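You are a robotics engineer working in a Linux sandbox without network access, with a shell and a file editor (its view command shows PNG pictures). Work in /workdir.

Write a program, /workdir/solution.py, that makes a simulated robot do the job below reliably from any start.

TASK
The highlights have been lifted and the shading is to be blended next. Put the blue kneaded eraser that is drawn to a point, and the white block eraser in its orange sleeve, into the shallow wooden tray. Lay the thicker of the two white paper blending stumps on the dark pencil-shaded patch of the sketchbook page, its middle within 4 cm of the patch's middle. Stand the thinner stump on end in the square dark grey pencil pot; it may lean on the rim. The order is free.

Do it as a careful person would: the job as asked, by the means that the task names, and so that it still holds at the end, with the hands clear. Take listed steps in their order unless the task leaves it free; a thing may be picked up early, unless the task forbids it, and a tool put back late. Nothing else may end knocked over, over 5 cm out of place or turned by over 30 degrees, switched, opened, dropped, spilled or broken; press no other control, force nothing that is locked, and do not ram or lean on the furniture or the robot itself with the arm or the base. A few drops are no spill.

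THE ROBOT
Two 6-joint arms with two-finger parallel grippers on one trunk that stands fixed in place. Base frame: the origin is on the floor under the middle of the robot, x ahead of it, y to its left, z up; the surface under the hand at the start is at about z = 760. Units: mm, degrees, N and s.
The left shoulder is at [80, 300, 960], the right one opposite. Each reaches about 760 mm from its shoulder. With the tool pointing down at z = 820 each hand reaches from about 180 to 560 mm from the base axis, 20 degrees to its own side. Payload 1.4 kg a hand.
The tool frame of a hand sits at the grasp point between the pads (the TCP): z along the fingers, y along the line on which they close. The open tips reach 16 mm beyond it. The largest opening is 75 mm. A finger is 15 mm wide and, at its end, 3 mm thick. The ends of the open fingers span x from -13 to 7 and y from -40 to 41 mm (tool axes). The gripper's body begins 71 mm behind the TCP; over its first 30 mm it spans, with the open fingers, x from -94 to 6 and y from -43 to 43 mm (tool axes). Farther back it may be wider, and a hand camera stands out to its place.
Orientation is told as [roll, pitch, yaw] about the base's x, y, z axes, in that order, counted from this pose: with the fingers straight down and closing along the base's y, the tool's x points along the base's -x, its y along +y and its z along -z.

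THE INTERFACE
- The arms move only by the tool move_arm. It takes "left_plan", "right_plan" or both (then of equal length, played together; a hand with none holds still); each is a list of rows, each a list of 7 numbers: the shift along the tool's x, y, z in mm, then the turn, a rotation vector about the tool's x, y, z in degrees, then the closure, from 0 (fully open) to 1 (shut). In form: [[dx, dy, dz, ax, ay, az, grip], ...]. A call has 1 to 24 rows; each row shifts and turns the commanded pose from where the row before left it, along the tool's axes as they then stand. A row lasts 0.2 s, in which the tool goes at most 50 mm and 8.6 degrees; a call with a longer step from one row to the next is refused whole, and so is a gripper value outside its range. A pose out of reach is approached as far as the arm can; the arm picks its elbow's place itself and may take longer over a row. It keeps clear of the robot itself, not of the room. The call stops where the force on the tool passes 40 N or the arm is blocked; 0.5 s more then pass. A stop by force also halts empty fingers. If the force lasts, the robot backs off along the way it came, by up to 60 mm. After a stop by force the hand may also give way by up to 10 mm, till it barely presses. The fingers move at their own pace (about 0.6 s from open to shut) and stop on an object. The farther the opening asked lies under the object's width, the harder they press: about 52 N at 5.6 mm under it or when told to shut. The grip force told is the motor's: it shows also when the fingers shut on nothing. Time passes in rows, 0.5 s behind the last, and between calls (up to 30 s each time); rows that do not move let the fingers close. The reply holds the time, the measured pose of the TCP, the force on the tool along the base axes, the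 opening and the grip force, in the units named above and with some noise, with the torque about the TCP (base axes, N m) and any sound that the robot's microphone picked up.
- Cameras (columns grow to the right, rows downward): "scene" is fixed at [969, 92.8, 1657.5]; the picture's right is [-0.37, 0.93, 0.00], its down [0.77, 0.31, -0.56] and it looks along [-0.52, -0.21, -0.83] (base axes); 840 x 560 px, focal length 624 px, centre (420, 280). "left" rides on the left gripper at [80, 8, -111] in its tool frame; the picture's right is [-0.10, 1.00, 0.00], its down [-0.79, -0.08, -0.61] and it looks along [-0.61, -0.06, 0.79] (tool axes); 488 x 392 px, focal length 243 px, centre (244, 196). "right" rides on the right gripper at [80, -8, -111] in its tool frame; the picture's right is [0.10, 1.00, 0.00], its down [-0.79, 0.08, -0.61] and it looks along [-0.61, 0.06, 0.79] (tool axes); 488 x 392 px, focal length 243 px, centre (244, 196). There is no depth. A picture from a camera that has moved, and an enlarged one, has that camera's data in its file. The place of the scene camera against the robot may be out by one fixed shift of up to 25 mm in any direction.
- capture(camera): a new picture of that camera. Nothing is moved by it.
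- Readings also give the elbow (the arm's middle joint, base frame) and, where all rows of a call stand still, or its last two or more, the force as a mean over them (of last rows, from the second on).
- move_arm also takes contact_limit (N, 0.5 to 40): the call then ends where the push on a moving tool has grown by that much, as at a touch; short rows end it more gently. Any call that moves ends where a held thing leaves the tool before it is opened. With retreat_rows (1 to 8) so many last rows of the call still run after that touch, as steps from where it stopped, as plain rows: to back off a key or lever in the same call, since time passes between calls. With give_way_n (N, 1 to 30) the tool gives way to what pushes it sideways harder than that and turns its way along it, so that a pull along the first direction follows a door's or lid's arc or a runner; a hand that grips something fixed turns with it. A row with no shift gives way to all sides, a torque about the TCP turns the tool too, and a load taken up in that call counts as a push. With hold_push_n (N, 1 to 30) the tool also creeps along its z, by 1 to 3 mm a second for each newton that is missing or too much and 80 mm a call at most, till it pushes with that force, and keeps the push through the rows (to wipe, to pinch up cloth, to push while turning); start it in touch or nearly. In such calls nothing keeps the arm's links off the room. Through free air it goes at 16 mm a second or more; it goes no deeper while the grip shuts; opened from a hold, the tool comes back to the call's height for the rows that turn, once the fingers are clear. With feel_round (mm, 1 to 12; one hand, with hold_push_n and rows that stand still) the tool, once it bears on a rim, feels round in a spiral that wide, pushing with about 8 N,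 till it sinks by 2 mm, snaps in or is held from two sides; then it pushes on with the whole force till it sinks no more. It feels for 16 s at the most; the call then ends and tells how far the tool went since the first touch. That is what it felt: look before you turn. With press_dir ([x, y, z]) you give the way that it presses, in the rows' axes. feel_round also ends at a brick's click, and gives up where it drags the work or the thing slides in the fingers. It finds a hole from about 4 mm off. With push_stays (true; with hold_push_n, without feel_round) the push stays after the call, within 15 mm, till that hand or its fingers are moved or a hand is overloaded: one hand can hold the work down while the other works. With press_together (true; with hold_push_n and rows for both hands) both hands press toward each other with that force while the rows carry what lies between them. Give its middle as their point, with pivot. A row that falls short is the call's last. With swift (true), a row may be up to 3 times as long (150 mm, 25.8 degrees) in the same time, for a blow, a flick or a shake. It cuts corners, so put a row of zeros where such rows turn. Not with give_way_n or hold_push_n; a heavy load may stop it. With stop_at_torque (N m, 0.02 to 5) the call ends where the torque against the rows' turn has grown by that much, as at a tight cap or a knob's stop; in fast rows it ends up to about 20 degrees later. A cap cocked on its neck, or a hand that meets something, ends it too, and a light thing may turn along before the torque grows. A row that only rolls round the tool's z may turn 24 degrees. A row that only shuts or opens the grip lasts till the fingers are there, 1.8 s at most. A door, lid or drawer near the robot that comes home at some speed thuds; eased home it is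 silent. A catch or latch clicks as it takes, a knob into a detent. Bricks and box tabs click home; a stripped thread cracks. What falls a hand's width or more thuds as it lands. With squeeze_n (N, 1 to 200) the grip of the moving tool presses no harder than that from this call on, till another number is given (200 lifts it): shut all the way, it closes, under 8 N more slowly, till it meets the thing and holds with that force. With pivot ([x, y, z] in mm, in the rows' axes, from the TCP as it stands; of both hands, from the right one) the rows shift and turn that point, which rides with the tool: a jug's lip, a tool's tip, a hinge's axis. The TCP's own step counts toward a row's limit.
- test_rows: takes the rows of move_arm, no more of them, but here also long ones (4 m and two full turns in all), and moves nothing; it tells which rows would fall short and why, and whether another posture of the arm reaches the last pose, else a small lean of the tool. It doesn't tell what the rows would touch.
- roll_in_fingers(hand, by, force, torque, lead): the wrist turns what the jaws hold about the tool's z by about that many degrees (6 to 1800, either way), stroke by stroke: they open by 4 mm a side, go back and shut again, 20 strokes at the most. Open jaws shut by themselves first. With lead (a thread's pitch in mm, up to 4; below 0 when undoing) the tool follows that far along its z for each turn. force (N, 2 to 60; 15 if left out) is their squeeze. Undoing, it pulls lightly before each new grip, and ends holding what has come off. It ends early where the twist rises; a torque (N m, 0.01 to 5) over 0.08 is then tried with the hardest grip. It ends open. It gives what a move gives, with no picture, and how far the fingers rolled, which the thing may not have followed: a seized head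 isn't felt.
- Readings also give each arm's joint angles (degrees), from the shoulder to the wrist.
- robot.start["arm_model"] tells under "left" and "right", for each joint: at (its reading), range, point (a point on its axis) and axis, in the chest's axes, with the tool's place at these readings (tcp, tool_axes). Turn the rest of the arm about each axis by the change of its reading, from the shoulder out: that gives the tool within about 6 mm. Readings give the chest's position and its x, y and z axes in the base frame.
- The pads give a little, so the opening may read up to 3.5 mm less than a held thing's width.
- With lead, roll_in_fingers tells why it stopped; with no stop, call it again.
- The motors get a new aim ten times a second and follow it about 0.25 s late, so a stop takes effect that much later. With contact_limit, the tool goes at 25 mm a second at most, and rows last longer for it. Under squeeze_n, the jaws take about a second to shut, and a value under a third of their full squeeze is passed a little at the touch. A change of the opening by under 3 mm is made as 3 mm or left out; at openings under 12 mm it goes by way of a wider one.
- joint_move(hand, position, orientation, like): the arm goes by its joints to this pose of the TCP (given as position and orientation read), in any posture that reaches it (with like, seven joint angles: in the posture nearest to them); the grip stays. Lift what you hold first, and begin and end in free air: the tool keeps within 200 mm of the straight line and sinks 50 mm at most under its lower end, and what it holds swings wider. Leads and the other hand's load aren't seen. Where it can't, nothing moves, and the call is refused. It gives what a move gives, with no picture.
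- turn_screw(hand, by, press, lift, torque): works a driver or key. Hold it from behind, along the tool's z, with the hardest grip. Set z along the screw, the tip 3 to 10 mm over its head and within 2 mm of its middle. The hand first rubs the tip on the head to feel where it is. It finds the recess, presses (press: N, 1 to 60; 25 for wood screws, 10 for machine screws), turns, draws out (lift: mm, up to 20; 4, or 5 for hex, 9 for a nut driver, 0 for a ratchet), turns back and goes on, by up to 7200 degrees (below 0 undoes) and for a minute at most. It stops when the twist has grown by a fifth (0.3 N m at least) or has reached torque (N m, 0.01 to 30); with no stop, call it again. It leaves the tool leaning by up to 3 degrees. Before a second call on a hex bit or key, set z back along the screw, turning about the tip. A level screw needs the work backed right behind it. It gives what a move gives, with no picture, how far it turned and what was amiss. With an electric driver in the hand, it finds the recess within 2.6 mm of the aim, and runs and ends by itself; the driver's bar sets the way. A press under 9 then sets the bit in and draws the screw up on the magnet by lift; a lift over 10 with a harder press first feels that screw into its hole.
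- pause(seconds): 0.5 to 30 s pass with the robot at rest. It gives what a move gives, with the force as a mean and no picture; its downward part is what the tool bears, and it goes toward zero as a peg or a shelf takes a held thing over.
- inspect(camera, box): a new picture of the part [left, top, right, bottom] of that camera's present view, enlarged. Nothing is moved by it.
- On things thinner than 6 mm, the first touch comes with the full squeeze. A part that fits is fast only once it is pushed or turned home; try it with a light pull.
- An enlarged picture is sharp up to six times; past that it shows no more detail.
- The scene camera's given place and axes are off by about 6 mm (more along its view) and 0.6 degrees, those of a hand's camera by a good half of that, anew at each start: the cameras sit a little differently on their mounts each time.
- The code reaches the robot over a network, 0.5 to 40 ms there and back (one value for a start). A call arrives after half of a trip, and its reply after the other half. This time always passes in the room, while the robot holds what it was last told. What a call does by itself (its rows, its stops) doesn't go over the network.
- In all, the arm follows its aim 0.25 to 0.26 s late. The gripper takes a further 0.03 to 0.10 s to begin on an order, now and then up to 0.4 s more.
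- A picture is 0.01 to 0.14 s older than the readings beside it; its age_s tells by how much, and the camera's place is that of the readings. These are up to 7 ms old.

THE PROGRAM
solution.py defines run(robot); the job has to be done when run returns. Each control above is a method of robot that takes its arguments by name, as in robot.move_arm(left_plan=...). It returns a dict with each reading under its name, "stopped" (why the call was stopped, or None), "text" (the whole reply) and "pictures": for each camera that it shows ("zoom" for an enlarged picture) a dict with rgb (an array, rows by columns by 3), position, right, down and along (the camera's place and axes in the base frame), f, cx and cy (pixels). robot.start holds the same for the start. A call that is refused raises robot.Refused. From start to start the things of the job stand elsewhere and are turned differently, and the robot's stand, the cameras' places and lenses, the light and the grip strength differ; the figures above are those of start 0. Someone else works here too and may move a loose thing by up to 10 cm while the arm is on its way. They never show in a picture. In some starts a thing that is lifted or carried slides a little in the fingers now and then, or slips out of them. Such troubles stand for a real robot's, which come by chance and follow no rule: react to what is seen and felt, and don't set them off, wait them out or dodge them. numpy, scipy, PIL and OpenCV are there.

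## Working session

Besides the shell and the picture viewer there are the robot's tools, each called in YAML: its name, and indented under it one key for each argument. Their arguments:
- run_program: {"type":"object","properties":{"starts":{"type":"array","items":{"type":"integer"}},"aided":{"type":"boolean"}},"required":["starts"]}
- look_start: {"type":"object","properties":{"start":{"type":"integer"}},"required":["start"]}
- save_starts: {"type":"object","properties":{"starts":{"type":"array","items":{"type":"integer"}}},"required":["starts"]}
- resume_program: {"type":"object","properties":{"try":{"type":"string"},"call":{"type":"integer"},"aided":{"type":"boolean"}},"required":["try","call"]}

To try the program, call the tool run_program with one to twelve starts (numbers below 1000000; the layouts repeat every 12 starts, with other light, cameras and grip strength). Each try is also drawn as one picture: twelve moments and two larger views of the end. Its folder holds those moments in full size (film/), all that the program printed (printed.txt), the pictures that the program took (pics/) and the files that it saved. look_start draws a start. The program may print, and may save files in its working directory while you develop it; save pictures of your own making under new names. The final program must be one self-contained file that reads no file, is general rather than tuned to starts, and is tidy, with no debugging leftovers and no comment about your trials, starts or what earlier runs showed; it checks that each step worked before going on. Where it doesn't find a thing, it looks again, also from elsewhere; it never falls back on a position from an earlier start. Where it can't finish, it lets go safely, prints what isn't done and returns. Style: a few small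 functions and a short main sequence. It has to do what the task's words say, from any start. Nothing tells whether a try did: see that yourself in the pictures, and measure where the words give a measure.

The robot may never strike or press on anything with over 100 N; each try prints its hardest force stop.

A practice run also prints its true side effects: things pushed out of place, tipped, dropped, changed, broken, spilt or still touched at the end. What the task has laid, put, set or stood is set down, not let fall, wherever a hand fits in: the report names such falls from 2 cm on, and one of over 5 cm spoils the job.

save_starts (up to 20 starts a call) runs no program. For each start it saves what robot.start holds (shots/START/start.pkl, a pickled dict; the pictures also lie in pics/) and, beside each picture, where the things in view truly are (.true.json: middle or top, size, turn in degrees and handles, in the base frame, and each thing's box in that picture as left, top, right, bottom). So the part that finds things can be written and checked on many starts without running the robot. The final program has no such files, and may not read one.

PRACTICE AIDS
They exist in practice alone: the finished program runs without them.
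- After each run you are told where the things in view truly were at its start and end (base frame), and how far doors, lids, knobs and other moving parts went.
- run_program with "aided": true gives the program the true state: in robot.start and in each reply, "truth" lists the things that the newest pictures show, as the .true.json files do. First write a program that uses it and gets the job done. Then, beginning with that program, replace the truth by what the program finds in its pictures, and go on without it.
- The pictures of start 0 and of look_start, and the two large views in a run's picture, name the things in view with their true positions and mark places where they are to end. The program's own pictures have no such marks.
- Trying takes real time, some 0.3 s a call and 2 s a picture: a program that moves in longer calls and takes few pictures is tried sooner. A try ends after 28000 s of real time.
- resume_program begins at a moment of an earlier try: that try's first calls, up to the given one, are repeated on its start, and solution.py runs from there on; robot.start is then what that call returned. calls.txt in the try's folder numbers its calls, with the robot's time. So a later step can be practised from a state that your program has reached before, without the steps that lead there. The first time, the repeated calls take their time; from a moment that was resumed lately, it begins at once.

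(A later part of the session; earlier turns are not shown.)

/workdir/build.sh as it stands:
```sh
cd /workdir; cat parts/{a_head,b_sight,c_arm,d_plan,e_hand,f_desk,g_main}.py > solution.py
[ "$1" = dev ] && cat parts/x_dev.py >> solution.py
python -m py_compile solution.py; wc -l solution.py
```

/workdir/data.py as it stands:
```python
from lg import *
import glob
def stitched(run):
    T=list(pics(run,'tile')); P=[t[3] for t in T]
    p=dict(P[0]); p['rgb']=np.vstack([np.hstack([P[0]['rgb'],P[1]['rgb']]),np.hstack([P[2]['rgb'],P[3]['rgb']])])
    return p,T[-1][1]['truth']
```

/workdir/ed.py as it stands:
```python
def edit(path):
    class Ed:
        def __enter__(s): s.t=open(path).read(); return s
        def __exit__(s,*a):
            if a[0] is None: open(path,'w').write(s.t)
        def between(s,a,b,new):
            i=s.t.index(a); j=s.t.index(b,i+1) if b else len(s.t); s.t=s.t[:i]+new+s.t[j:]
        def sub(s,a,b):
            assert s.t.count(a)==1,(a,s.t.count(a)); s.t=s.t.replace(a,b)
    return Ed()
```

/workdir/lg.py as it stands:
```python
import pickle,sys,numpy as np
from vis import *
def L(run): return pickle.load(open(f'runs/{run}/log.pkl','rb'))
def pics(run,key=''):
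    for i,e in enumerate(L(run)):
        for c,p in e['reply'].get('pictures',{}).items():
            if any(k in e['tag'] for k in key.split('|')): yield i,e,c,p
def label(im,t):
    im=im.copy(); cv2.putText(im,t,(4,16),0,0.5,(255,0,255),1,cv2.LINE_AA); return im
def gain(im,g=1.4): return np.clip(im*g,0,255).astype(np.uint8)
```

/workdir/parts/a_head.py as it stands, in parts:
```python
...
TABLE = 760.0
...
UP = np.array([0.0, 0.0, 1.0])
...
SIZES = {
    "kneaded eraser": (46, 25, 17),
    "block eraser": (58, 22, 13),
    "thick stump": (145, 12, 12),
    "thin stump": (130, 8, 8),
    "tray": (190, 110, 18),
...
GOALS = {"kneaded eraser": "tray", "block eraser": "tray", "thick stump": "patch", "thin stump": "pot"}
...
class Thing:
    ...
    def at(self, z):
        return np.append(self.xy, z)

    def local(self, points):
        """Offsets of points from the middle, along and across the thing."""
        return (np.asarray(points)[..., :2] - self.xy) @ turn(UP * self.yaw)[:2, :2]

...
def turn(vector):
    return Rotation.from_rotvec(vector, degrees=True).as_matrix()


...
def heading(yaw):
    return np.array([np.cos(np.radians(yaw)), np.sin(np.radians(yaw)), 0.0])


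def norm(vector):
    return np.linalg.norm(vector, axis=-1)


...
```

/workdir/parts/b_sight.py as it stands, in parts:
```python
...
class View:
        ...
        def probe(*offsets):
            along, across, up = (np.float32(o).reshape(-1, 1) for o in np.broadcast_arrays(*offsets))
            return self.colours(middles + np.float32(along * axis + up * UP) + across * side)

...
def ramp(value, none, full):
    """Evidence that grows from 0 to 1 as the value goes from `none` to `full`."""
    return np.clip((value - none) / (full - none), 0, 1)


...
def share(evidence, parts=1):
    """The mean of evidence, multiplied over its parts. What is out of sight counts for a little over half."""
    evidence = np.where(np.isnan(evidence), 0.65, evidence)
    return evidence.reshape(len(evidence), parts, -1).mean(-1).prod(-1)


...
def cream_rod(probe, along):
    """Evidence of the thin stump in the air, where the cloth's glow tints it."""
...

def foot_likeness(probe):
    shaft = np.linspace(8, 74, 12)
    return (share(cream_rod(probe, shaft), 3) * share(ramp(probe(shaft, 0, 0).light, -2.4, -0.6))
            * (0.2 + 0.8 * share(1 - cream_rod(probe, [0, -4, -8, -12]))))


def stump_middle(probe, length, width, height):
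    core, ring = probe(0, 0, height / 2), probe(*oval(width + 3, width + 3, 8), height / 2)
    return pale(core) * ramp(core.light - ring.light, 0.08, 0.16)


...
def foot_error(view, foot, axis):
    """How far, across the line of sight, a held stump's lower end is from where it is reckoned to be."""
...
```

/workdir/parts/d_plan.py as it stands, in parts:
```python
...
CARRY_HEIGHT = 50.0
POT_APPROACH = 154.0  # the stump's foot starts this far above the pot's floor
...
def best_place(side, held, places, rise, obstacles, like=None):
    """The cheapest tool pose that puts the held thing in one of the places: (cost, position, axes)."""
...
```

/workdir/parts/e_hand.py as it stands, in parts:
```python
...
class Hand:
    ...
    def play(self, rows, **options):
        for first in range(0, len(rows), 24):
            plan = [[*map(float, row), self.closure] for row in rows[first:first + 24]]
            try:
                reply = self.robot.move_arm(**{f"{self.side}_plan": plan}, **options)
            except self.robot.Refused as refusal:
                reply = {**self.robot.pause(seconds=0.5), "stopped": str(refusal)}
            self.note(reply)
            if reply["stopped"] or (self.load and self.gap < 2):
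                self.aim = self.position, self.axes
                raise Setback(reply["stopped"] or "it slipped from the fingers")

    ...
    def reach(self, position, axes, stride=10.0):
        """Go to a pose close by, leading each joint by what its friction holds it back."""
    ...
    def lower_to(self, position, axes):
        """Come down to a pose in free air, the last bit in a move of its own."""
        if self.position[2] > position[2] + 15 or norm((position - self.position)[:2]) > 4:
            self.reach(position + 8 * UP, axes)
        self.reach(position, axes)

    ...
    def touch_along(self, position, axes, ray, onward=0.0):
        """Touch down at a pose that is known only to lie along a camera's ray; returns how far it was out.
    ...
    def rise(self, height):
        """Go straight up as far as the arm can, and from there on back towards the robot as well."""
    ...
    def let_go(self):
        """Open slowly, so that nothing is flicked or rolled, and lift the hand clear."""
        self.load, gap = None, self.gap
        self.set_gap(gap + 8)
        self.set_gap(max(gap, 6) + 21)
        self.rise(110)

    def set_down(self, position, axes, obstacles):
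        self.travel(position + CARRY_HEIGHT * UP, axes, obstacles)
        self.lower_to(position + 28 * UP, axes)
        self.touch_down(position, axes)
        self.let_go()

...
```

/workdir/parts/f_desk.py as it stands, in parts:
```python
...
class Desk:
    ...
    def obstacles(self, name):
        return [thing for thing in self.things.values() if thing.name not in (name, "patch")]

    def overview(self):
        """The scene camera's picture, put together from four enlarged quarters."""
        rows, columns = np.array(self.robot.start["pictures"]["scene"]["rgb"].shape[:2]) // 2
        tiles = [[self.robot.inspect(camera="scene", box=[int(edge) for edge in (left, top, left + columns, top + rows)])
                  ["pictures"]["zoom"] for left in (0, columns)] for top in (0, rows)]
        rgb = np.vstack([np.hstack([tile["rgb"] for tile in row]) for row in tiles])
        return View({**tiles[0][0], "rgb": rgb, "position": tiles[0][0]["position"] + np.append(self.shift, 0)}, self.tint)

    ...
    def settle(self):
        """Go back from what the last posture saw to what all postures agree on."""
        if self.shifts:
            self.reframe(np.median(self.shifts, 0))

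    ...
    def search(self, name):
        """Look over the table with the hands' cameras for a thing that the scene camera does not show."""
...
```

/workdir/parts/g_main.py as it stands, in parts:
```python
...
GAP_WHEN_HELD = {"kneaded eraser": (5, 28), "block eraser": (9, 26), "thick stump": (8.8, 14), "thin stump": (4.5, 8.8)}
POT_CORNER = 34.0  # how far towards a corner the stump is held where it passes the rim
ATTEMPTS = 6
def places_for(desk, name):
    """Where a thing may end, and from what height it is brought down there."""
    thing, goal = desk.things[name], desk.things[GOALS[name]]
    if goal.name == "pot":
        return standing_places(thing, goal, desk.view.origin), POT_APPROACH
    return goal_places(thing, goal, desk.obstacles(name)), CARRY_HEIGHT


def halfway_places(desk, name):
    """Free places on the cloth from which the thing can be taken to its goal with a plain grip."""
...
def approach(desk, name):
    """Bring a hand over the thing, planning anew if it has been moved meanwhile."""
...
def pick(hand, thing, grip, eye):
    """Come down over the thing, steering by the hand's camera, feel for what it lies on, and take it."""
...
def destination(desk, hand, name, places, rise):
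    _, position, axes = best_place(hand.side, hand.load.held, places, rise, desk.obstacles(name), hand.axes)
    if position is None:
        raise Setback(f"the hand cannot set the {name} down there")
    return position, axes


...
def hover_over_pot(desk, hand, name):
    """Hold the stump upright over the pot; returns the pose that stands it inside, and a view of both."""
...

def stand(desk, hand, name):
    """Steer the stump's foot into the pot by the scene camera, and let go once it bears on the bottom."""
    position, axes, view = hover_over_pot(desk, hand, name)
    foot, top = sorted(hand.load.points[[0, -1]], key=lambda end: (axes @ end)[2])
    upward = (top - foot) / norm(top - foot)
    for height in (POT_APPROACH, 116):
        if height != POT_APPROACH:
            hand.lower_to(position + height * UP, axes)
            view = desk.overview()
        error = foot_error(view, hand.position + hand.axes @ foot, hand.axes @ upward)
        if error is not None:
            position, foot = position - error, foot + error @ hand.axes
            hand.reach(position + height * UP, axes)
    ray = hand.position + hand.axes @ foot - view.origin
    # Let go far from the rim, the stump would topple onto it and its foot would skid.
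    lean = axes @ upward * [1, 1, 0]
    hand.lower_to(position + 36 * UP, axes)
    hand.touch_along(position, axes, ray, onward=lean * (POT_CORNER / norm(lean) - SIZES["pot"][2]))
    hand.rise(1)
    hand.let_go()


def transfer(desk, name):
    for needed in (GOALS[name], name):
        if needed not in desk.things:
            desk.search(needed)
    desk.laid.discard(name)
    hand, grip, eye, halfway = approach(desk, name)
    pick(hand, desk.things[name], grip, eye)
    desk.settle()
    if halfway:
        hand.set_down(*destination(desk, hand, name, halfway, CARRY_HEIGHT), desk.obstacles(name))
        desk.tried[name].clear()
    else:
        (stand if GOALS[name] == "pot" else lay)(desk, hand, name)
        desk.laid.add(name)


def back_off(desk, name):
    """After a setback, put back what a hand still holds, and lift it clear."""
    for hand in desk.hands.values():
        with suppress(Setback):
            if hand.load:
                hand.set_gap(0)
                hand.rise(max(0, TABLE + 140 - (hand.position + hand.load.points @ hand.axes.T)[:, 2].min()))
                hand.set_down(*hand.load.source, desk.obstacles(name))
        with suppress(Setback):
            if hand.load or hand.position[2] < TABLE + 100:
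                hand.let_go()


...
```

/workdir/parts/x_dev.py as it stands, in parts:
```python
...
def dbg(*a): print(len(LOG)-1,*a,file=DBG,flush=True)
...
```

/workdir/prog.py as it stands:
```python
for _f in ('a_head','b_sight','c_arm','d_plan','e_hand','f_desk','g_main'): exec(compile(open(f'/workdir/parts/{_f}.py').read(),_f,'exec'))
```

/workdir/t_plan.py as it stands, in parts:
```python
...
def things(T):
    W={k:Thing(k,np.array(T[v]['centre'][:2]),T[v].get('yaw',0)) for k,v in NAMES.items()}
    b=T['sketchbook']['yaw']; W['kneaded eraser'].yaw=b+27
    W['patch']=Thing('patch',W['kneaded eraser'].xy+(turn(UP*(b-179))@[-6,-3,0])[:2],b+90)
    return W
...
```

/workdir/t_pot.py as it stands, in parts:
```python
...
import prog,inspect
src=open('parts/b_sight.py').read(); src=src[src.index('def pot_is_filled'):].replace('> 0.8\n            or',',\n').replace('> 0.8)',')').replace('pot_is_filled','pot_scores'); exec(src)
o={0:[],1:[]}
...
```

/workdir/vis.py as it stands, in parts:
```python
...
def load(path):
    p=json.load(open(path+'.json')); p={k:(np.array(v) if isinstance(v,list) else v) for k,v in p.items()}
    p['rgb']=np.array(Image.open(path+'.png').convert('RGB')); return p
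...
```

```bash
cd /workdir && cat lgv.sh t_rel.py; for s in 35 40 48 49; do echo == $s; grep -n -A30 "plan thin" runs/016_start$s/dbg.txt | cut -c1-260 | tail -22; done
```

```text
# usage: lgv.sh run from to
awk -v a=$2 -v b=$3 '$1>=a && $1<=b' /workdir/runs/$1/dbg.txt | grep -v 'sight survey' | sed -E 's/headp[^|]*\|//; s/patch [^|]*\|//; s/pot [0-9][^|]*\|//; s/\{.centre.: //; s/, .foot_top.*//' | cut -c1-${4:-170}
from data import *
from prog import *
for r in sys.argv[1:]:
    LL=L(r)
    for k in [i for i,e in enumerate(LL) if 'stand/let_go' in e['tag'] and 'stand/let_go' not in LL[i-1]['tag']]:
        o=[]
        for i in (k-1,k,k+1,k+2,k+4):
            e=LL[i]; T=e['truth']['thin stump']; P=e['truth']['pot']; pot=Thing('pot',np.array(P['centre'][:2]),P['yaw'])
            o.append(f"{pot.local(np.array(T['centre'])).round().astype(int)}y{(T['yaw']-P['yaw']+90)%180-90:.0f}z{T['foot_top_z'][0]:.0f}-{T['foot_top_z'][1]:.0f}")
        e=LL[k-1]; side='left' if 'left_plan' in e['args'] else 'right'; R=e['reply']
        ax=Rotation.from_euler('xyz',R[side+'_orientation'],degrees=True).as_matrix()@TOOL_DOWN
        P0=LL[6]['truth']['pot']
        print(r[-2:],'toolz',(ax[:,2]@turn(UP*P['yaw'])).round(1),*[a for j,a in enumerate(o) if j==0 or a!=o[j-1]],'potmoved',np.subtract(P['centre'],P0['centre'])[:2])
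== 35
35:134 plan thin stump left -42 0 0 0 
36-136  recog thin  1.00 (9,1,-0) 0.0
37-140  sight pick thin  0.79 (11,-2,-0)
38-143  sight pick thin  0.75 (6,-3,-1)
39-152  touch [-0.  0. -3.] 32.0
40-155  gap 6.8
41-161  sight hover_over_pot pot 0.79 (2,4,-3)
42-161  foot [13. 13.  1.] [713. 108. 917.] {'centre': [733.0, 114.0, 962.0], 'yaw': -5.0, 'tilt': 78, 'foot_top_z': [898.0, 1026.0]}
43-168  foot [ 3. -5. -8.] [707. 112. 874.] {'centre': [714.0, 105.0, 919.0], 'yaw': -5.0, 'tilt': 78, 'foot_top_z': [854.0, 983.0]}
44-180  touch [ 1. -0. 12.] 6.8
45-188  touch [ 1. -0. -0.] 6.8
46-198  sight survey knead 1.00 (-4,0,0)
47-198  sight survey block 1.00 (2,-3,-2)
48-198  sight survey thick 0.90 (-6,-6,-0)
49-198 survey [ 22. -16.] ['block', 'knead', 'thick', 'thin '] headp 1.00 [760. -39.] -12|tray 0.92 (-3,3,-1)|patch 0.99 [ 339. -105.] 85|pot 0.71 (5,5,1)|knead 1.00 (-4,0,0)|block 1.00 (2,-3,-2)|thick 0.90 (-6,-6,-0)
50-198 end kneaded eraser [48.  1.] 771.0 None
51-198 end block eraser [-36.   3.] 770.0 [764.0, 777.0]
52-198 end thick stump [333.0, -108.0, 771.0] 771.0 [765.0, 777.0]
53-198 end thin stump [26. 22.] 825.0 [763.0, 888.0]
== 40
65:237 plan thin stump left -42 0 0 0 
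66-240  recog thin  0.95 (-10,-4,-2) 0.0
67-244  sight pick thin  0.75 (-5,2,-2)
68-247  sight pick thin  0.79 (-9,2,-1)
69-256  touch [-1.  1.  1.] 32.0
70-259  gap 6.6
71-265  sight hover_over_pot pot 0.89 (-13,6,1)
72-265  foot [ 0. 10. -5.] [447. 190. 918.] {'centre': [454.0, 180.0, 977.0], 'yaw': 141.0, 'tilt': 79, 'foot_top_z': [912.0, 1042.0]}
73-272  foot [-2. -2.  2.] [442. 188. 876.] {'centre': [449.0, 168.0, 941.0], 'yaw': 144.0, 'tilt': 78, 'foot_top_z': [876.0, 1005.0]}
74-288  touch [ 1. -2.  2.] 6.6
75-296  touch [ 1. -2. -0.] 6.6
76-306  sight survey knead 1.00 (3,10,0)
77-306  sight survey block 1.00 (-12,1,-3)
78-306  sight survey thick 0.74 (-10,-5,-1)
79-306 survey [-1. 33.] ['block', 'knead', 'thick', 'thin '] headp 0.85 [538. 317.] -6|tray 1.00 (15,-3,0)|patch 0.93 [621. 104.] 82|pot 0.80 (-14,8,0)|knead 1.00 (3,10,0)|block 1.00 (-12,1,-3)|thick 0.74 (-10,-5,-1)
80-306 end kneaded eraser [41. -2.] 771.0 None
81-306 end block eraser [-28.   1.] 770.0 [764.0, 777.0]
82-306 end thick stump [607.0, 93.0, 771.0] 771.0 [763.0, 779.0]
83-306 end thin stump [22. 26.] 825.0 [763.0, 888.0]
== 48
44-192  sight survey block 1.00 (-2,6,-2)
45-192  sight survey thick 0.89 (-0,-6,2)
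46-192 survey [-31.  28.] ['block', 'knead', 'thick'] tray 1.00 (11,7,0)|patch 1.00 [ 390. -195.] 86|pot 0.84 (-1,9,-2)|knead 1.00 (6,5,0)|block 1.00 (-2,6,-2)|thick 0.89 (-0,-6,2)|thin  1.00 (-5,-1,0)
47:192 plan thin stump left 42 180 -18 0 
48-195  recog thin  1.00 (-1,-5,0) 0.0
49-199  sight pick thin  0.91 (-2,-4,0)
50-202  sight pick thin  0.79 (5,-4,-0)
51-213  touch [-0. -1. -6.] 32.0
52-216  gap 7.0
53-223  sight hover_over_pot pot 0.85 (-4,8,-2)
54-223  foot [-10.  14.   8.] [712.  11. 912.] {'centre': [700.0, 26.0, 976.0], 'yaw': -34.0, 'tilt': 103, 'foot_top_z': [912.0, 1040.0]}
55-230  foot [ 3.  1. -2.] [712.  12. 878.] {'centre': [711.0, 12.0, 935.0], 'yaw': -33.0, 'tilt': 103, 'foot_top_z': [871.0, 1000.0]}
56-243  touch [ 1. -0.  6.] 7.0
57-251  touch [ 1. -1. -1.] 7.0
58-261  sight survey knead 1.00 (4,3,0)
59-261  sight survey block 1.00 (-2,4,-2)
60-261  sight survey thick 0.88 (1,-6,1)
61-261 survey [-32.  26.] ['block', 'knead', 'thick', 'thin '] tray 1.00 (9,4,0)|patch 1.00 [ 391. -196.] 85|pot 0.81 (-2,6,-2)|knead 1.00 (4,3,0)|block 1.00 (-2,4,-2)|thick 0.88 (1,-6,1)
62-261 end kneaded eraser [-29.   4.] 771.0 None
63-261 end block eraser [44.  9.] 770.0 [764.0, 777.0]
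64-261 end thick stump [392.0, -205.0, 771.0] 771.0 [765.0, 777.0]
65-261 end thin stump [0. 0.] 806.0 [761.0, 851.0]
== 49
35:140 plan thin stump left 42 180 0 0 
36-142  recog thin  0.91 (-7,-8,0) -8.0
37-146  sight pick thin  0.83 (5,-4,1)
38-149  sight pick thin  0.79 (11,-3,-0)
39-156  touch [-2. -0.  6.] 33.2
40-159  gap 6.6
41-165  sight hover_over_pot pot 0.90 (6,-5,2)
42-165  foot [-12.   8.   4.] [584.  57. 914.] {'centre': [586.0, 52.0, 979.0], 'yaw': -7.0, 'tilt': 77, 'foot_top_z': [915.0, 1043.0]}
43-172  foot [4. 2. 2.] [585.  57. 879.] {'centre': [598.0, 45.0, 941.0], 'yaw': -6.0, 'tilt': 77, 'foot_top_z': [876.0, 1005.0]}
44-187  touch [ 1. -1.  5.] 6.6
45-195  touch [ 1. -1.  0.] 6.6
46-205  sight survey knead 1.00 (5,7,0)
47-205  sight survey block 1.00 (-8,-4,-1)
48-205  sight survey thick 0.90 (-6,1,-0)
49-205 survey [-3. 29.] ['block', 'knead', 'thick', 'thin '] headp 1.00 [ 839. -155.] -5|tray 1.00 (-1,-4,0)|patch 1.00 [ 388. -198.] 85|pot 0.87 (6,-4,-2)|knead 1.00 (5,7,0)|block 1.00 (-8,-4,-1)|thick 0.90 (-6,1,-0)
50-205 end kneaded eraser [32. -1.] 771.0 None
51-205 end block eraser [-36.   0.] 770.0 [764.0, 777.0]
52-205 end thick stump [398.0, -208.0, 771.0] 771.0 [763.0, 779.0]
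53-205 end thin stump [-26. -21.] 825.0 [762.0, 887.0]
```

```bash
cd /workdir && python t_rel.py 016_start35 016_start40 016_start48 016_start49; cat runs/016_start40/dbg.txt | cut -c1-200 | sed -n 18,62p
```

```text
35 toolz [ 0.7  0.7 -0.2] [26 12]y41z763-892 [26 15]y49z763-891 [26 22]y60z763-888 potmoved [ 6. -1.]
40 toolz [ 0.8  0.6 -0.2] [13 26]y49z765-893 [16 26]y40z763-890 [22 26]y30z763-888 potmoved [1. 0.]
48 toolz [ 0.6 -0.8 -0.1] [-13  16]y-43z763-891 [-21  22]y-44z762-886 [0 0]y-45z761-851 potmoved [-1. -1.]
49 toolz [-0.7 -0.7 -0.2] [-25 -10]y49z763-892 [-26 -21]y62z762-887 potmoved [0. 0.]
71  recog tray 0.75 (14,1,2) 0.0
82  touch [-2. -0.  4.] 20.5
91  sight survey knead 0.99 (-3,3,0)
91  sight survey block 1.00 (-6,-6,-3)
91 survey [-7. 26.] ['block', 'knead'] headp 0.85 [536. 312.] -1|tray 1.00 (7,2,0)|patch 0.59 [617.  91.] 77|pot 0.89 (-7,3,-0)|knead 0.99 (-3,3,0)|block 1.00 (-6,-6,-3)|thick 0.82 (8,2,-0)|thin  0.54
91 plan thick stump right 50 0 40 0 
94  recog thick 0.77 (-17,-8,3) 16.0
94 plan thick stump right 50 0 46 0 
96  recog thick 0.79 (-13,-7,3) 16.0
100  sight pick thick 0.45 (-21,-6,4)
103  sight pick None
109  touch [1. 2. 4.] 36.0
119  touch [ 2.  1. -5.] 36.0
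122  gap 10.6
122 SETBACK the hand cannot set the thick stump down there
135  touch [4. 2. 1.] 10.6
144  sight survey knead 0.99 (-4,3,0)
144  sight survey block 1.00 (-6,-5,-3)
144 survey [-6. 26.] ['block', 'knead'] headp 0.85 [560. 311.] -4|tray 1.00 (7,1,1)|patch 1.00 [613.  96.] 83|pot 0.86 (-8,2,1)|knead 0.99 (-4,3,0)|block 1.00 (-6,-5,-3)|thick 0.86 (6,2,-1)|thin  0.56
144 plan thick stump right 50 0 40 0 
147  recog thick 0.77 (-16,-8,3) 16.0
147 plan thick stump right 50 0 46 0 
149  recog thick 0.82 (-38,-10,3) 8.0
149 plan thick stump right 50 0 46 12 
151  recog thick 0.80 (-37,-10,0) 8.0
155  sight pick thick 0.56 (-49,-9,3)
158  sight pick None
162  touch [ 1.  1. 16.] 35.6
172  touch [ 2. -0. -8.] 35.6
175  gap 10.6
175 SETBACK the hand cannot set the thick stump down there
189  touch [ 3.  3. -1.] 10.6
198  sight survey knead 0.99 (-0,7,0)
198  sight survey block 1.00 (-9,-2,-3)
198 survey [-3. 30.] ['block', 'knead'] headp 0.85 [544. 316.] -4|tray 1.00 (11,-1,0)|patch 1.00 [616. 101.] 82|pot 0.89 (-11,5,1)|knead 0.99 (-0,7,0)|block 1.00 (-9,-2,-3)|thick 0.83 (4,-1,-2)|thin  
198 plan thick stump right 50 0 40 6 
201  recog thick 0.72 (-18,-8,4) 16.0
205  sight pick None
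208  sight pick None
215  touch [ 6.  2. -1.] 35.6
218  gap 10.9
220  recog patch 0.59 [613. 109.] 85 16.0
228  touch [ 0.  2. 15.] 10.9
237  sight survey knead 0.99 (1,11,0)
237  sight survey block 1.00 (-13,-1,-3)
```

```bash
cd /workdir && cat > t_rel2.py <<'EOF'
from data import *
from prog import *
for r in sys.argv[1:]:
    LL=L(r)
    k=[i for i,e in enumerate(LL) if 'stand/let_go' in e['tag'] and 'stand/let_go' not in LL[i-1]['tag']][-1]
    side='left' if 'left_plan' in LL[k]['args'] else 'right'
    for i in range(k-12,k+5):
        e=LL[i]; T=e['truth']['thin stump']; P=e['truth']['pot']; pot=Thing('pot',np.array(P['centre'][:2]),P['yaw']); R=e['reply']
        print(i,e['tag'].split('stand/')[-1][:30].ljust(30),round(R['clock'],1),pot.local(np.array(T['centre'])).round(),T['yaw']-P['yaw'],T.get('tilt'),T['foot_top_z'],'hand',pot.local(np.array(R[side+'_position'])).round(1),R[side+'_position'][2],R[side+'_finger_gap'])
EOF
python t_rel2.py 016_start48
```

```text
241 touch_along/touch_down/reach/f 339.2 [-10.   7.] -44.0 104 [763.0, 891.0] hand [-23.1  19.6] 866.8 7.0
242 touch_along/touch_down/reach/f 339.9 [-9.  7.] -43.0 104 [763.0, 891.0] hand [-23.1  18.3] 866.9 7.0
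243 touch_along/touch_down/follow/ 340.7 [-8.  6.] -43.0 104 [764.0, 892.0] hand [-22.1  19.3] 867.6 7.0
244 touch_along/rise/reach/follow/ 341.8 [-10.   7.] -44.0 103 [766.0, 894.0] hand [-22.7  19.4] 871.1 7.0
245 touch_along/lower_to/reach/fol 342.8 [-16.  14.] -44.0 103 [781.0, 910.0] hand [-28.3  28. ] 886.2 7.0
246 touch_along/lower_to/reach/fol 343.9 [-17.  15.] -44.0 103 [775.0, 904.0] hand [-29.1  29.3] 878.7 7.0
247 touch_along/touch_down/reach/f 344.7 [-17.  16.] -45.0 103 [767.0, 896.0] hand [-29.5  30. ] 871.2 7.0
248 touch_along/touch_down/reach/f 345.6 [-15.  15.] -44.0 103 [763.0, 892.0] hand [-27.2  28.4] 867.5 7.0
249 touch_along/touch_down/reach/f 346.4 [-14.  15.] -44.0 103 [763.0, 892.0] hand [-27.   28.1] 866.8 7.0
250 touch_along/touch_down/reach/f 347.1 [-15.  15.] -44.0 104 [763.0, 891.0] hand [-27.6  28.1] 866.7 7.0
251 touch_along/touch_down/follow/ 347.8 [-15.  15.] -43.0 104 [763.0, 891.0] hand [-27.7  27.7] 866.8 7.0
252 rise/reach/follow/play:thin st 348.9 [-13.  16.] -43.0 104 [763.0, 891.0] hand [-26.6  29. ] 867.0 7.0
253 let_go/set_gap/play:thin stump 351.1 [-21.  22.] -44.0 113 [762.0, 886.0] hand [-27.3  27.8] 867.1 15.0
254 let_go/set_gap/play:thin stump 352.6 [0. 0.] -45.0 139 [761.0, 851.0] hand [-25.8  28.9] 867.4 28.2
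255 let_go/rise/reach/follow/play: 355.6 [0. 0.] -45.0 139 [761.0, 851.0] hand [-26.2  30.4] 973.4 28.2
256 survey/park/travel/follow/play 360.9 [0. 0.] -45.0 139 [761.0, 851.0] hand [-330.3  702. ] 962.7 74.6
257 survey/park/travel/follow/play 362.1 [0. 0.] -45.0 139 [761.0, 851.0] hand [-388.8  703.1] 978.1 74.6
```

```bash
cd /workdir && cat > t_rel3.py <<'EOF'
from data import *
from prog import *
def foot(T):
    a=heading(T['yaw'])*np.cos(np.radians(T['tilt']))+UP*np.sin(np.radians(T['tilt']))
    return np.array(T['centre'])-65*a*np.sign(a[2]), a*np.sign(a[2])
for r in sys.argv[1:]:
    LL=L(r); print(r)
    I=[i for i,e in enumerate(LL) if '/stand' in '/'+e['tag'] and 'hover' not in e['tag']]
    side=next('left' if 'left_plan' in LL[i]['args'] else 'right' for i in I if LL[i]['call']=='move_arm')
    P0=LL[I[0]]['truth']['pot']; last=None
    for i in [I[0]-1]+I:
        e=LL[i]; key=e['tag'].split('stand/')[-1].split('/follow')[0].split(':')[0].split('/reach')[0]
        nxt=LL[i+1]['tag'].split('stand/')[-1].split('/follow')[0].split(':')[0].split('/reach')[0]
        if key==nxt: continue
        T=e['truth']['thin stump']; P=e['truth']['pot']; R=e['reply']
        if 'tilt' not in T: continue
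        f,a=foot(T); H=np.array(R[side+'_position'])
        print(' ',i,key[:24].ljust(24),'foot',(f-[*P0['centre'][:2],763]).round(),'lean',(a[:2]*57).round(),'hand',(H-[*P0['centre'][:2],763]).round(),'foot-hand',(f-H).round(),'pot',np.subtract(P['centre'],P0['centre']))
EOF
python t_rel3.py 016_start35 016_start40 016_start48 016_start49
```

```text
016_start35Traceback (most recent call last):
  File "/workdir/t_rel3.py", line 17, in <module>
    f,a=foot(T); H=np.array(R[side+'_position'])
                            ~^^^^^^^^^^^^^^^^^^
KeyError: 'left_position'
```

```bash
cd /workdir && sed -i "s/if 'tilt' not in T: continue/if 'tilt' not in T or side+'_position' not in R: continue/" t_rel3.py && python t_rel3.py 016_start35 016_start40 016_start48 016_start49
```

```text
016_start35
  162 reach                    foot [ -6.  -2. 125.] lean [13. -2.] hand [  0. -10. 248.] foot-hand [  -6.    8. -124.] pot [0. 0. 0.]
  164 lower_to                 foot [-4. -3. 92.] lean [12. -1.] hand [ -1.  -9. 214.] foot-hand [  -4.    6. -122.] pot [0. 0. 0.]
  169 reach                    foot [-9. -1. 96.] lean [13. -2.] hand [ -4.  -6. 220.] foot-hand [  -6.    5. -124.] pot [0. 0. 0.]
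  171 lower_to                 foot [-7. -1. 25.] lean [12. -1.] hand [ -3.  -6. 147.] foot-hand [  -4.    5. -121.] pot [0. 0. 0.]
  180 touch_along/touch_down   foot [-5. -0.  1.] lean [12. -1.] hand [ -2.  -6. 123.] foot-hand [  -4.    6. -122.] pot [0. 0. 0.]
  181 touch_along/rise         foot [-6.  0.  2.] lean [12. -1.] hand [ -3.  -5. 126.] foot-hand [  -4.    5. -124.] pot [0. 0. 0.]
  183 touch_along/lower_to     foot [ 18. -10.  14.] lean [13. -1.] hand [ 23. -18. 135.] foot-hand [  -5.    8. -122.] pot [ 2. -1.  1.]
  188 touch_along/touch_down   foot [ 18. -10.   2.] lean [13. -1.] hand [ 24. -16. 123.] foot-hand [  -6.    7. -121.] pot [ 5. -1.  0.]
  189 rise                     foot [ 18. -10.   1.] lean [13. -1.] hand [ 24. -16. 124.] foot-hand [  -6.    6. -123.] pot [ 6. -1.  0.]
  191 let_go/set_gap/play      foot [19. -9.  1.] lean [18.  4.] hand [ 24. -17. 124.] foot-hand [  -5.    7. -123.] pot [ 6. -1.  0.]
  192 let_go/rise              foot [19. -9.  1.] lean [18.  4.] hand [ 23. -15. 224.] foot-hand [  -4.    6. -224.] pot [ 6. -1.  0.]
016_start40
  266 reach                    foot [ 22. -14. 153.] lean [-9.  7.] hand [ 11.  -5. 262.] foot-hand [  11.   -9. -109.] pot [0. 0. 0.]
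  268 lower_to                 foot [ 21. -15. 114.] lean [-10.   7.] hand [ 11.  -4. 223.] foot-hand [  10.  -11. -108.] pot [0. 0. 0.]
  273 reach                    foot [ 22. -14. 107.] lean [-10.   7.] hand [ 12.  -3. 217.] foot-hand [  10.  -11. -109.] pot [0. 0. 0.]
  275 lower_to                 foot [ 27. -13.  35.] lean [-9.  7.] hand [ 17.  -2. 144.] foot-hand [  10.  -11. -109.] pot [0. 0. 0.]
  288 touch_along/touch_down   foot [ 26. -15.   1.] lean [-9.  8.] hand [ 16.  -4. 109.] foot-hand [  10.  -11. -107.] pot [0. 0. 0.]
  289 touch_along/rise         foot [ 27. -15.  12.] lean [-10.   8.] hand [ 16.  -5. 120.] foot-hand [  11.  -10. -108.] pot [0. 0. 0.]
  291 touch_along/lower_to     foot [ 37. -20.  10.] lean [-10.   8.] hand [ 26. -11. 118.] foot-hand [  11.   -9. -108.] pot [0. 0. 0.]
  296 touch_along/touch_down   foot [ 38. -23.   1.] lean [-10.   8.] hand [ 27. -13. 109.] foot-hand [  11.  -10. -108.] pot [1. 0. 0.]
  297 rise                     foot [ 38. -23.   3.] lean [-10.   8.] hand [ 27. -13. 111.] foot-hand [  11.  -10. -108.] pot [1. 0. 0.]
  299 let_go/set_gap/play      foot [ 38. -41.   1.] lean [-10.  17.] hand [ 27. -12. 110.] foot-hand [  11.  -29. -109.] pot [1. 0. 0.]
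  300 let_go/rise              foot [ 38. -41.   1.] lean [-10.  17.] hand [ 25. -13. 219.] foot-hand [  13.  -29. -218.] pot [1. 0. 0.]
016_start48
  224 reach                    foot [  4.  -2. 148.] lean [-11.   7.] hand [-24.  16. 250.] foot-hand [  28.  -17. -103.] pot [0. 0. 0.]
  226 lower_to                 foot [  6.   0. 108.] lean [-11.   7.] hand [-23.  16. 211.] foot-hand [  29.  -16. -103.] pot [0. 0. 0.]
  231 reach                    foot [  2.  -1. 104.] lean [-11.   7.] hand [-26.  16. 208.] foot-hand [  28.  -17. -105.] pot [0. 0. 0.]
  233 lower_to                 foot [-3. -2. 23.] lean [-10.   7.] hand [-28.  17. 128.] foot-hand [  25.  -19. -104.] pot [0. 0. 0.]
  243 touch_along/touch_down   foot [ 4. -4.  2.] lean [-12.   8.] hand [-25.  15. 105.] foot-hand [  29.  -19. -103.] pot [0. 0. 0.]
  244 touch_along/rise         foot [ 1. -3.  4.] lean [-11.   7.] hand [-26.  15. 108.] foot-hand [  27.  -18. -104.] pot [0. 0. 0.]
  246 touch_along/lower_to     foot [-7.  4. 13.] lean [-11.   7.] hand [-34.  24. 116.] foot-hand [  27.  -20. -103.] pot [0. 0. 0.]
  251 touch_along/touch_down   foot [-4.  3.  1.] lean [-12.   8.] hand [-32.  22. 104.] foot-hand [  28.  -19. -103.] pot [0. 0. 0.]
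  252 rise                     foot [-3.  4.  1.] lean [-12.   8.] hand [-31.  24. 104.] foot-hand [  28.  -19. -103.] pot [0. 0. 0.]
  254 let_go/set_gap/play      foot [ 39. -29.   0.] lean [-35.  25.] hand [-31.  23. 104.] foot-hand [  71.  -52. -104.] pot [-1. -1.  0.]
  255 let_go/rise              foot [ 39. -29.   0.] lean [-35.  25.] hand [-32.  24. 210.] foot-hand [  71.  -54. -210.] pot [-1. -1.  0.]
016_start49
  166 reach                    foot [ -3.  -1. 149.] lean [13. -2.] hand [ 20.   0. 251.] foot-hand [ -23.   -1. -103.] pot [0. 0. 0.]
  168 lower_to                 foot [ -1.  -3. 115.] lean [13. -1.] hand [ 23.  -1. 217.] foot-hand [ -23.   -2. -102.] pot [0. 0. 0.]
  173 reach                    foot [ -5.  -4. 109.] lean [13. -2.] hand [ 18.  -3. 212.] foot-hand [ -23.   -2. -103.] pot [0. 0. 0.]
  175 lower_to                 foot [-7. -2. 28.] lean [14. -2.] hand [ 18.  -2. 131.] foot-hand [ -24.   -0. -103.] pot [0. 0. 0.]
  187 touch_along/touch_down   foot [-2. -6.  1.] lean [12. -1.] hand [ 20.  -4. 104.] foot-hand [ -22.   -2. -102.] pot [0. 0. 0.]
  188 touch_along/rise         foot [-5. -6.  7.] lean [13. -1.] hand [ 18.  -4. 110.] foot-hand [ -23.   -2. -103.] pot [0. 0. 0.]
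  190 touch_along/lower_to     foot [  5. -11.   5.] lean [13. -2.] hand [ 30.  -8. 108.] foot-hand [ -25.   -3. -103.] pot [0. 0. 0.]
  195 touch_along/touch_down   foot [  8. -12.   2.] lean [13. -1.] hand [ 32. -10. 104.] foot-hand [ -23.   -2. -102.] pot [0. 0. 0.]
  196 rise                     foot [  8. -13.   2.] lean [13. -1.] hand [ 32. -10. 104.] foot-hand [ -23.   -3. -103.] pot [0. 0. 0.]
  198 let_go/set_gap/play      foot [ 10. -12.   1.] lean [19.  3.] hand [ 32. -10. 105.] foot-hand [ -22.   -2. -104.] pot [0. 0. 0.]
  199 let_go/rise              foot [ 10. -12.   1.] lean [19.  3.] hand [ 30.  -7. 211.] foot-hand [ -21.   -5. -210.] pot [0. 0. 0.]
```

```bash
cd /workdir && python - <<'EOF'
from data import *
from prog import *
for r in ['016_start35','016_start40','016_start48','016_start49']:
    LL=L(r); p=LL[0]['reply']['pictures']['scene']; P=LL[-1]['truth']['pot']['centre']
    ray=np.array([*P[:2],875])-p['position']; print(r,np.round(p['position']),(ray/ray[2]).round(2), LL[-1]['truth']['pot'])
EOF
cat t_scn.py | head -30
```

```text
016_start35 [1365. -558. 1562.] [ 0.95 -0.97  1.  ] {'centre': [711.0, 108.0, 809.0], 'yaw': -46.0, 'tilt': 0, 'foot_top_z': [760.0, 858.0]}
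016_start40 [ 954.  494. 1599.] [0.71 0.44 1.  ] {'centre': [440.0, 175.0, 809.0], 'yaw': -90.0, 'tilt': 0, 'foot_top_z': [760.0, 858.0]}
016_start48 [1145.  -51. 1504.] [ 0.68 -0.09  1.  ] {'centre': [716.0, 4.0, 809.0], 'yaw': 10.0, 'tilt': 0, 'foot_top_z': [760.0, 858.0]}
016_start49 [ 370. -833. 1986.] [-0.19 -0.79  1.  ] {'centre': [584.0, 50.0, 809.0], 'yaw': 126.0, 'tilt': 0, 'foot_top_z': [760.0, 858.0]}
# usage: t_scn.py run:idx[:name] ... -> crops of stitched scene pictures round a thing (or hand pictures)
from data import *
ims=[]
for a in sys.argv[1:]:
    run,i,*n=a.split(':'); LL=L(run); i=int(i); P=LL[i]['reply']['pictures']
    if 'zoom' in P:
        R=[LL[j]['reply']['pictures']['zoom'] for j in range(i-3,i+1)]
        p=dict(R[0],rgb=np.vstack([np.hstack([R[0]['rgb'],R[1]['rgb']]),np.hstack([R[2]['rgb'],R[3]['rgb']])]))
        T=LL[i]['truth']; k=next(k for k in T if k.startswith(n[0])); c=np.array(T[k]['centre'])+[0,0,50*(k=='pot')]
        u=project(p,c).astype(int); u=np.clip(u,[200,160],[1680-200,1120-160]); im=p['rgb'][u[1]-160:u[1]+160,u[0]-200:u[0]+200]
    else: im=list(P.values())[0]['rgb'][:320,44:444]
    ims.append(label(gain(im,1.25),a[9:]))
sheet(ims,min(4,len(ims)),'v/a.png')
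```

```bash
cd /workdir && cat > t_foot.py <<'EOF'
from data import *
from prog import *
import re,ast
B=[]
for f in sorted(glob.glob('runs/01[0-9]*/dbg.txt')+glob.glob('runs/0[2-9]*/dbg.txt')):
    r=f.split('/')[1]
    if len(sys.argv)>1 and r<sys.argv[1]: continue
    lines=open(f).read().split('\n')
    if not any(' foot ' in l and 'centre' in l for l in lines): continue
    LL=L(r); cam=np.array(LL[0]['reply']['pictures']['scene']['position']) if 'scene' in LL[0]['reply'].get('pictures',{}) else None
    if cam is None: continue
    o=[]
    for l in lines:
        m=re.search(r'sight hover_over_pot pot \S+ \((\S+),(\S+),',l)
        if m: d=np.array([float(m[1]),float(m[2]),0])
        m=re.match(r'(\d+)  foot \[(.*?)\] \[(.*?)\] (\{.*\})',l)
        if m:
            P=LL[int(m[1])]['truth']['pot']; dp=turn(UP*P['yaw'])@d
            est=np.array(m[2].split(),float)+np.array(m[3].split(),float); T=ast.literal_eval(m[4])
            line=(est-cam)/norm(est-cam); side=np.cross(line,UP); side/=norm(side); up=np.cross(side,line)
            c=[]
            for s in (1,-1):
                a=s*heading(T['yaw'])*np.cos(np.radians(T['tilt']))+UP*np.sin(np.radians(T['tilt']))
                e=est-dp-(np.array(T['centre'])-65*a); c.append((e@up/(a@up),e@side))
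            b=min(c,key=lambda c:np.hypot(c[0]-8,c[1])); o.append(np.round(b)); B.append(b)
    print(r,'slope %.2f'%(norm(line[:2])/-line[2]),*o)
B=np.array(B); print(np.median(B,0),B.std(0))
EOF
python t_foot.py
```

```text
010_start20 slope 0.73 [14.  1.] [ 7. -1.]
010_start21 slope 0.34 [ 6. -1.] [7. 1.]
011_start22 slope 0.97 [8. 2.] [ 7. -1.]
011_start23 slope 1.01 [11.  0.] [33.  1.]
011_start24 slope 0.35 [-6.  7.] [3. 6.]
011_start25 slope 0.58 [12.  0.] [8. 1.]
011_start26 slope 0.70 [12. -2.] [ 6. -1.]
011_start27 slope 0.69 [14. -2.] [12. -3.]
011_start28 slope 0.87 [7. 0.] [9. 1.]
011_start29 slope 0.76 [18. -1.] [11.  1.]
015_start35 slope 1.42 [8. 2.] [26.  4.] [6. 3.] [5. 2.]
015_start38 slope 0.92 [ 6. -0.] [4. 0.]
015_start40 slope 0.83 [ 7. -0.] [7. 0.]
015_start41 slope 0.34 [4. 1.] [5. 0.]
016_start35 slope 1.34 [24.  5.] [9. 3.]
016_start40 slope 0.83 [4. 1.] [ 8. -0.]
016_start48 slope 0.69 [11. -1.] [7. 1.]
016_start49 slope 0.83 [ 6. -1.] [10.  4.]
[7.57005669 0.51025329] [6.6694679  2.00145601]
```

```bash
cd /workdir && python t_scn.py 016_start40:94 016_start40:96 016_start40:100 016_start40:103 016_start40:149 016_start40:155 016_start40:205 016_start40:220
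```

```text
(no output)
```

View /workdir/v/a.png

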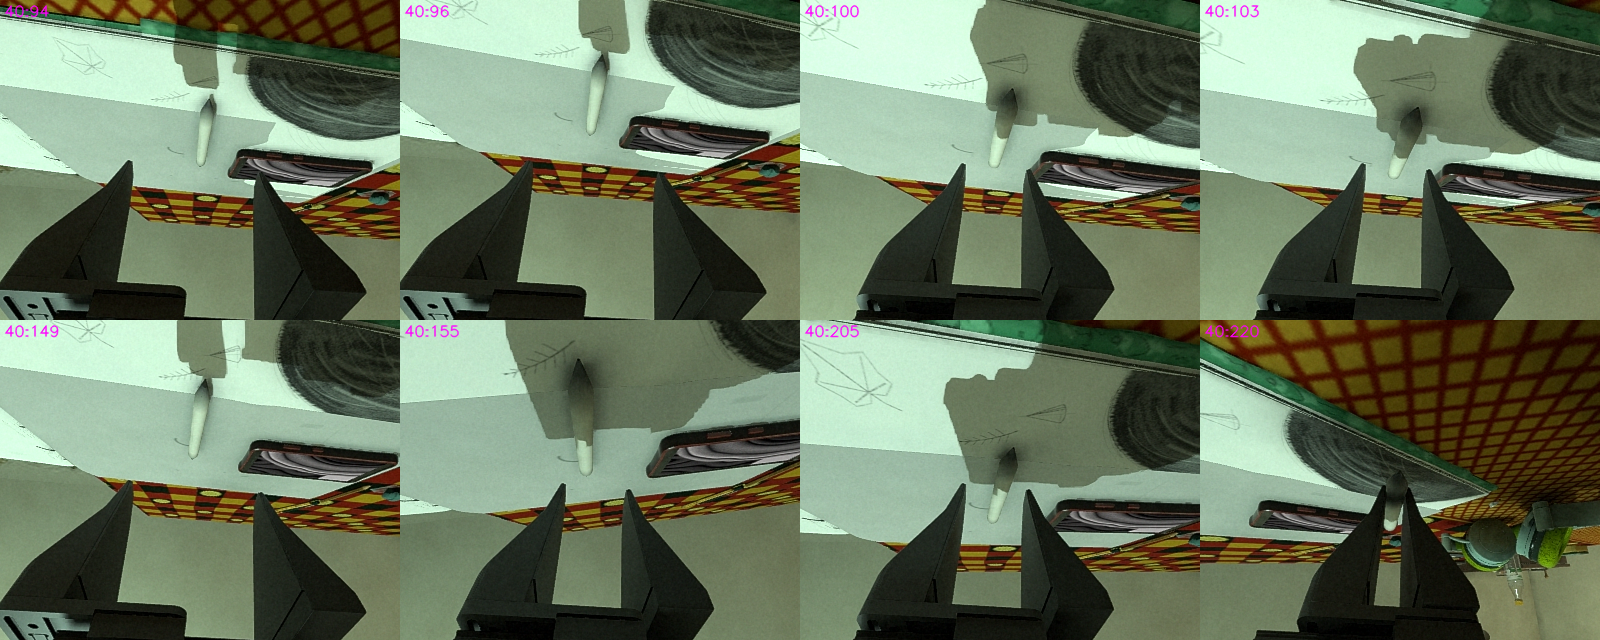

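```bash
cd /workdir && cat > /tmp/e2.py <<'EOF'
import sys; sys.path.insert(0,'/workdir')
from ed import edit
with edit('parts/b_sight.py') as e:
    e.between('def foot_likeness','def stump_middle','''def foot_likeness(probe):
    """A shaft that begins a little way from the point, which is too slim and dim to count."""
    shaft = np.linspace(15, 81, 12)
    return (share(cream_rod(probe, shaft), 3) * share(ramp(probe(shaft, 0, 0).light, -2.4, -0.6))
            * (0.2 + 0.8 * share(1 - cream_rod(probe, [7, 3, -1, -5]))))


''')
with edit('parts/g_main.py') as e:
    e.sub('POT_CORNER = 34.0','POT_CORNER = 42.0')
    e.between('def stand(','def back_off','''def stand(desk, hand, name):
    """Steer the stump's foot into the pot by the scene camera, and let go once it bears on the bottom."""
    planned, axes, view = hover_over_pot(desk, hand, name)
    foot, top = sorted(hand.load.points[[0, -1]], key=lambda end: (axes @ end)[2])
    upward = (top - foot) / norm(top - foot)
    position, errors = planned, []
    for height in (POT_APPROACH, 116):
        if height != POT_APPROACH:
            hand.lower_to(position + height * UP, axes)
            view = desk.overview()
        if (error := foot_error(view, hand.position + hand.axes @ foot, hand.axes @ upward)) is not None:
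            errors.append(error)
            position = planned - min(errors, key=lambda error: error[2])  # a dim end may look short, but not long
            hand.reach(position + height * UP, axes)
    # Let go far from the corner, the stump would topple onto the rim and its foot would skid.
    lean = axes @ upward * [1, 1, 0]
    hand.lower_to(position + 36 * UP, axes)
    hand.touch_along(position, axes, desk.things["pot"].at(TABLE + 116) - view.origin,
                     onward=lean * (POT_CORNER / norm(lean) - SIZES["pot"][2]))
    hand.rise(1)
    hand.let_go()


def transfer(desk, name):
    for needed in (GOALS[name], name):
        if needed not in desk.things:
            desk.search(needed)
    desk.laid.discard(name)
    hand, grip, eye, halfway = approach(desk, name)
    pick(hand, desk.things[name], grip, eye)
    desk.settle()
    if not halfway and np.isinf(best_place(hand.side, hand.load.held, *places_for(desk, name), desk.obstacles(name))[0]):
        halfway = halfway_places(desk, name)
    if halfway:
        hand.set_down(*destination(desk, hand, name, halfway, CARRY_HEIGHT), desk.obstacles(name))
        desk.tried[name].clear()
    else:
        (stand if GOALS[name] == "pot" else lay)(desk, hand, name)
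        desk.laid.add(name)


''')
EOF
python /tmp/e2.py && bash build.sh dev
```

```text
1186 solution.py
```

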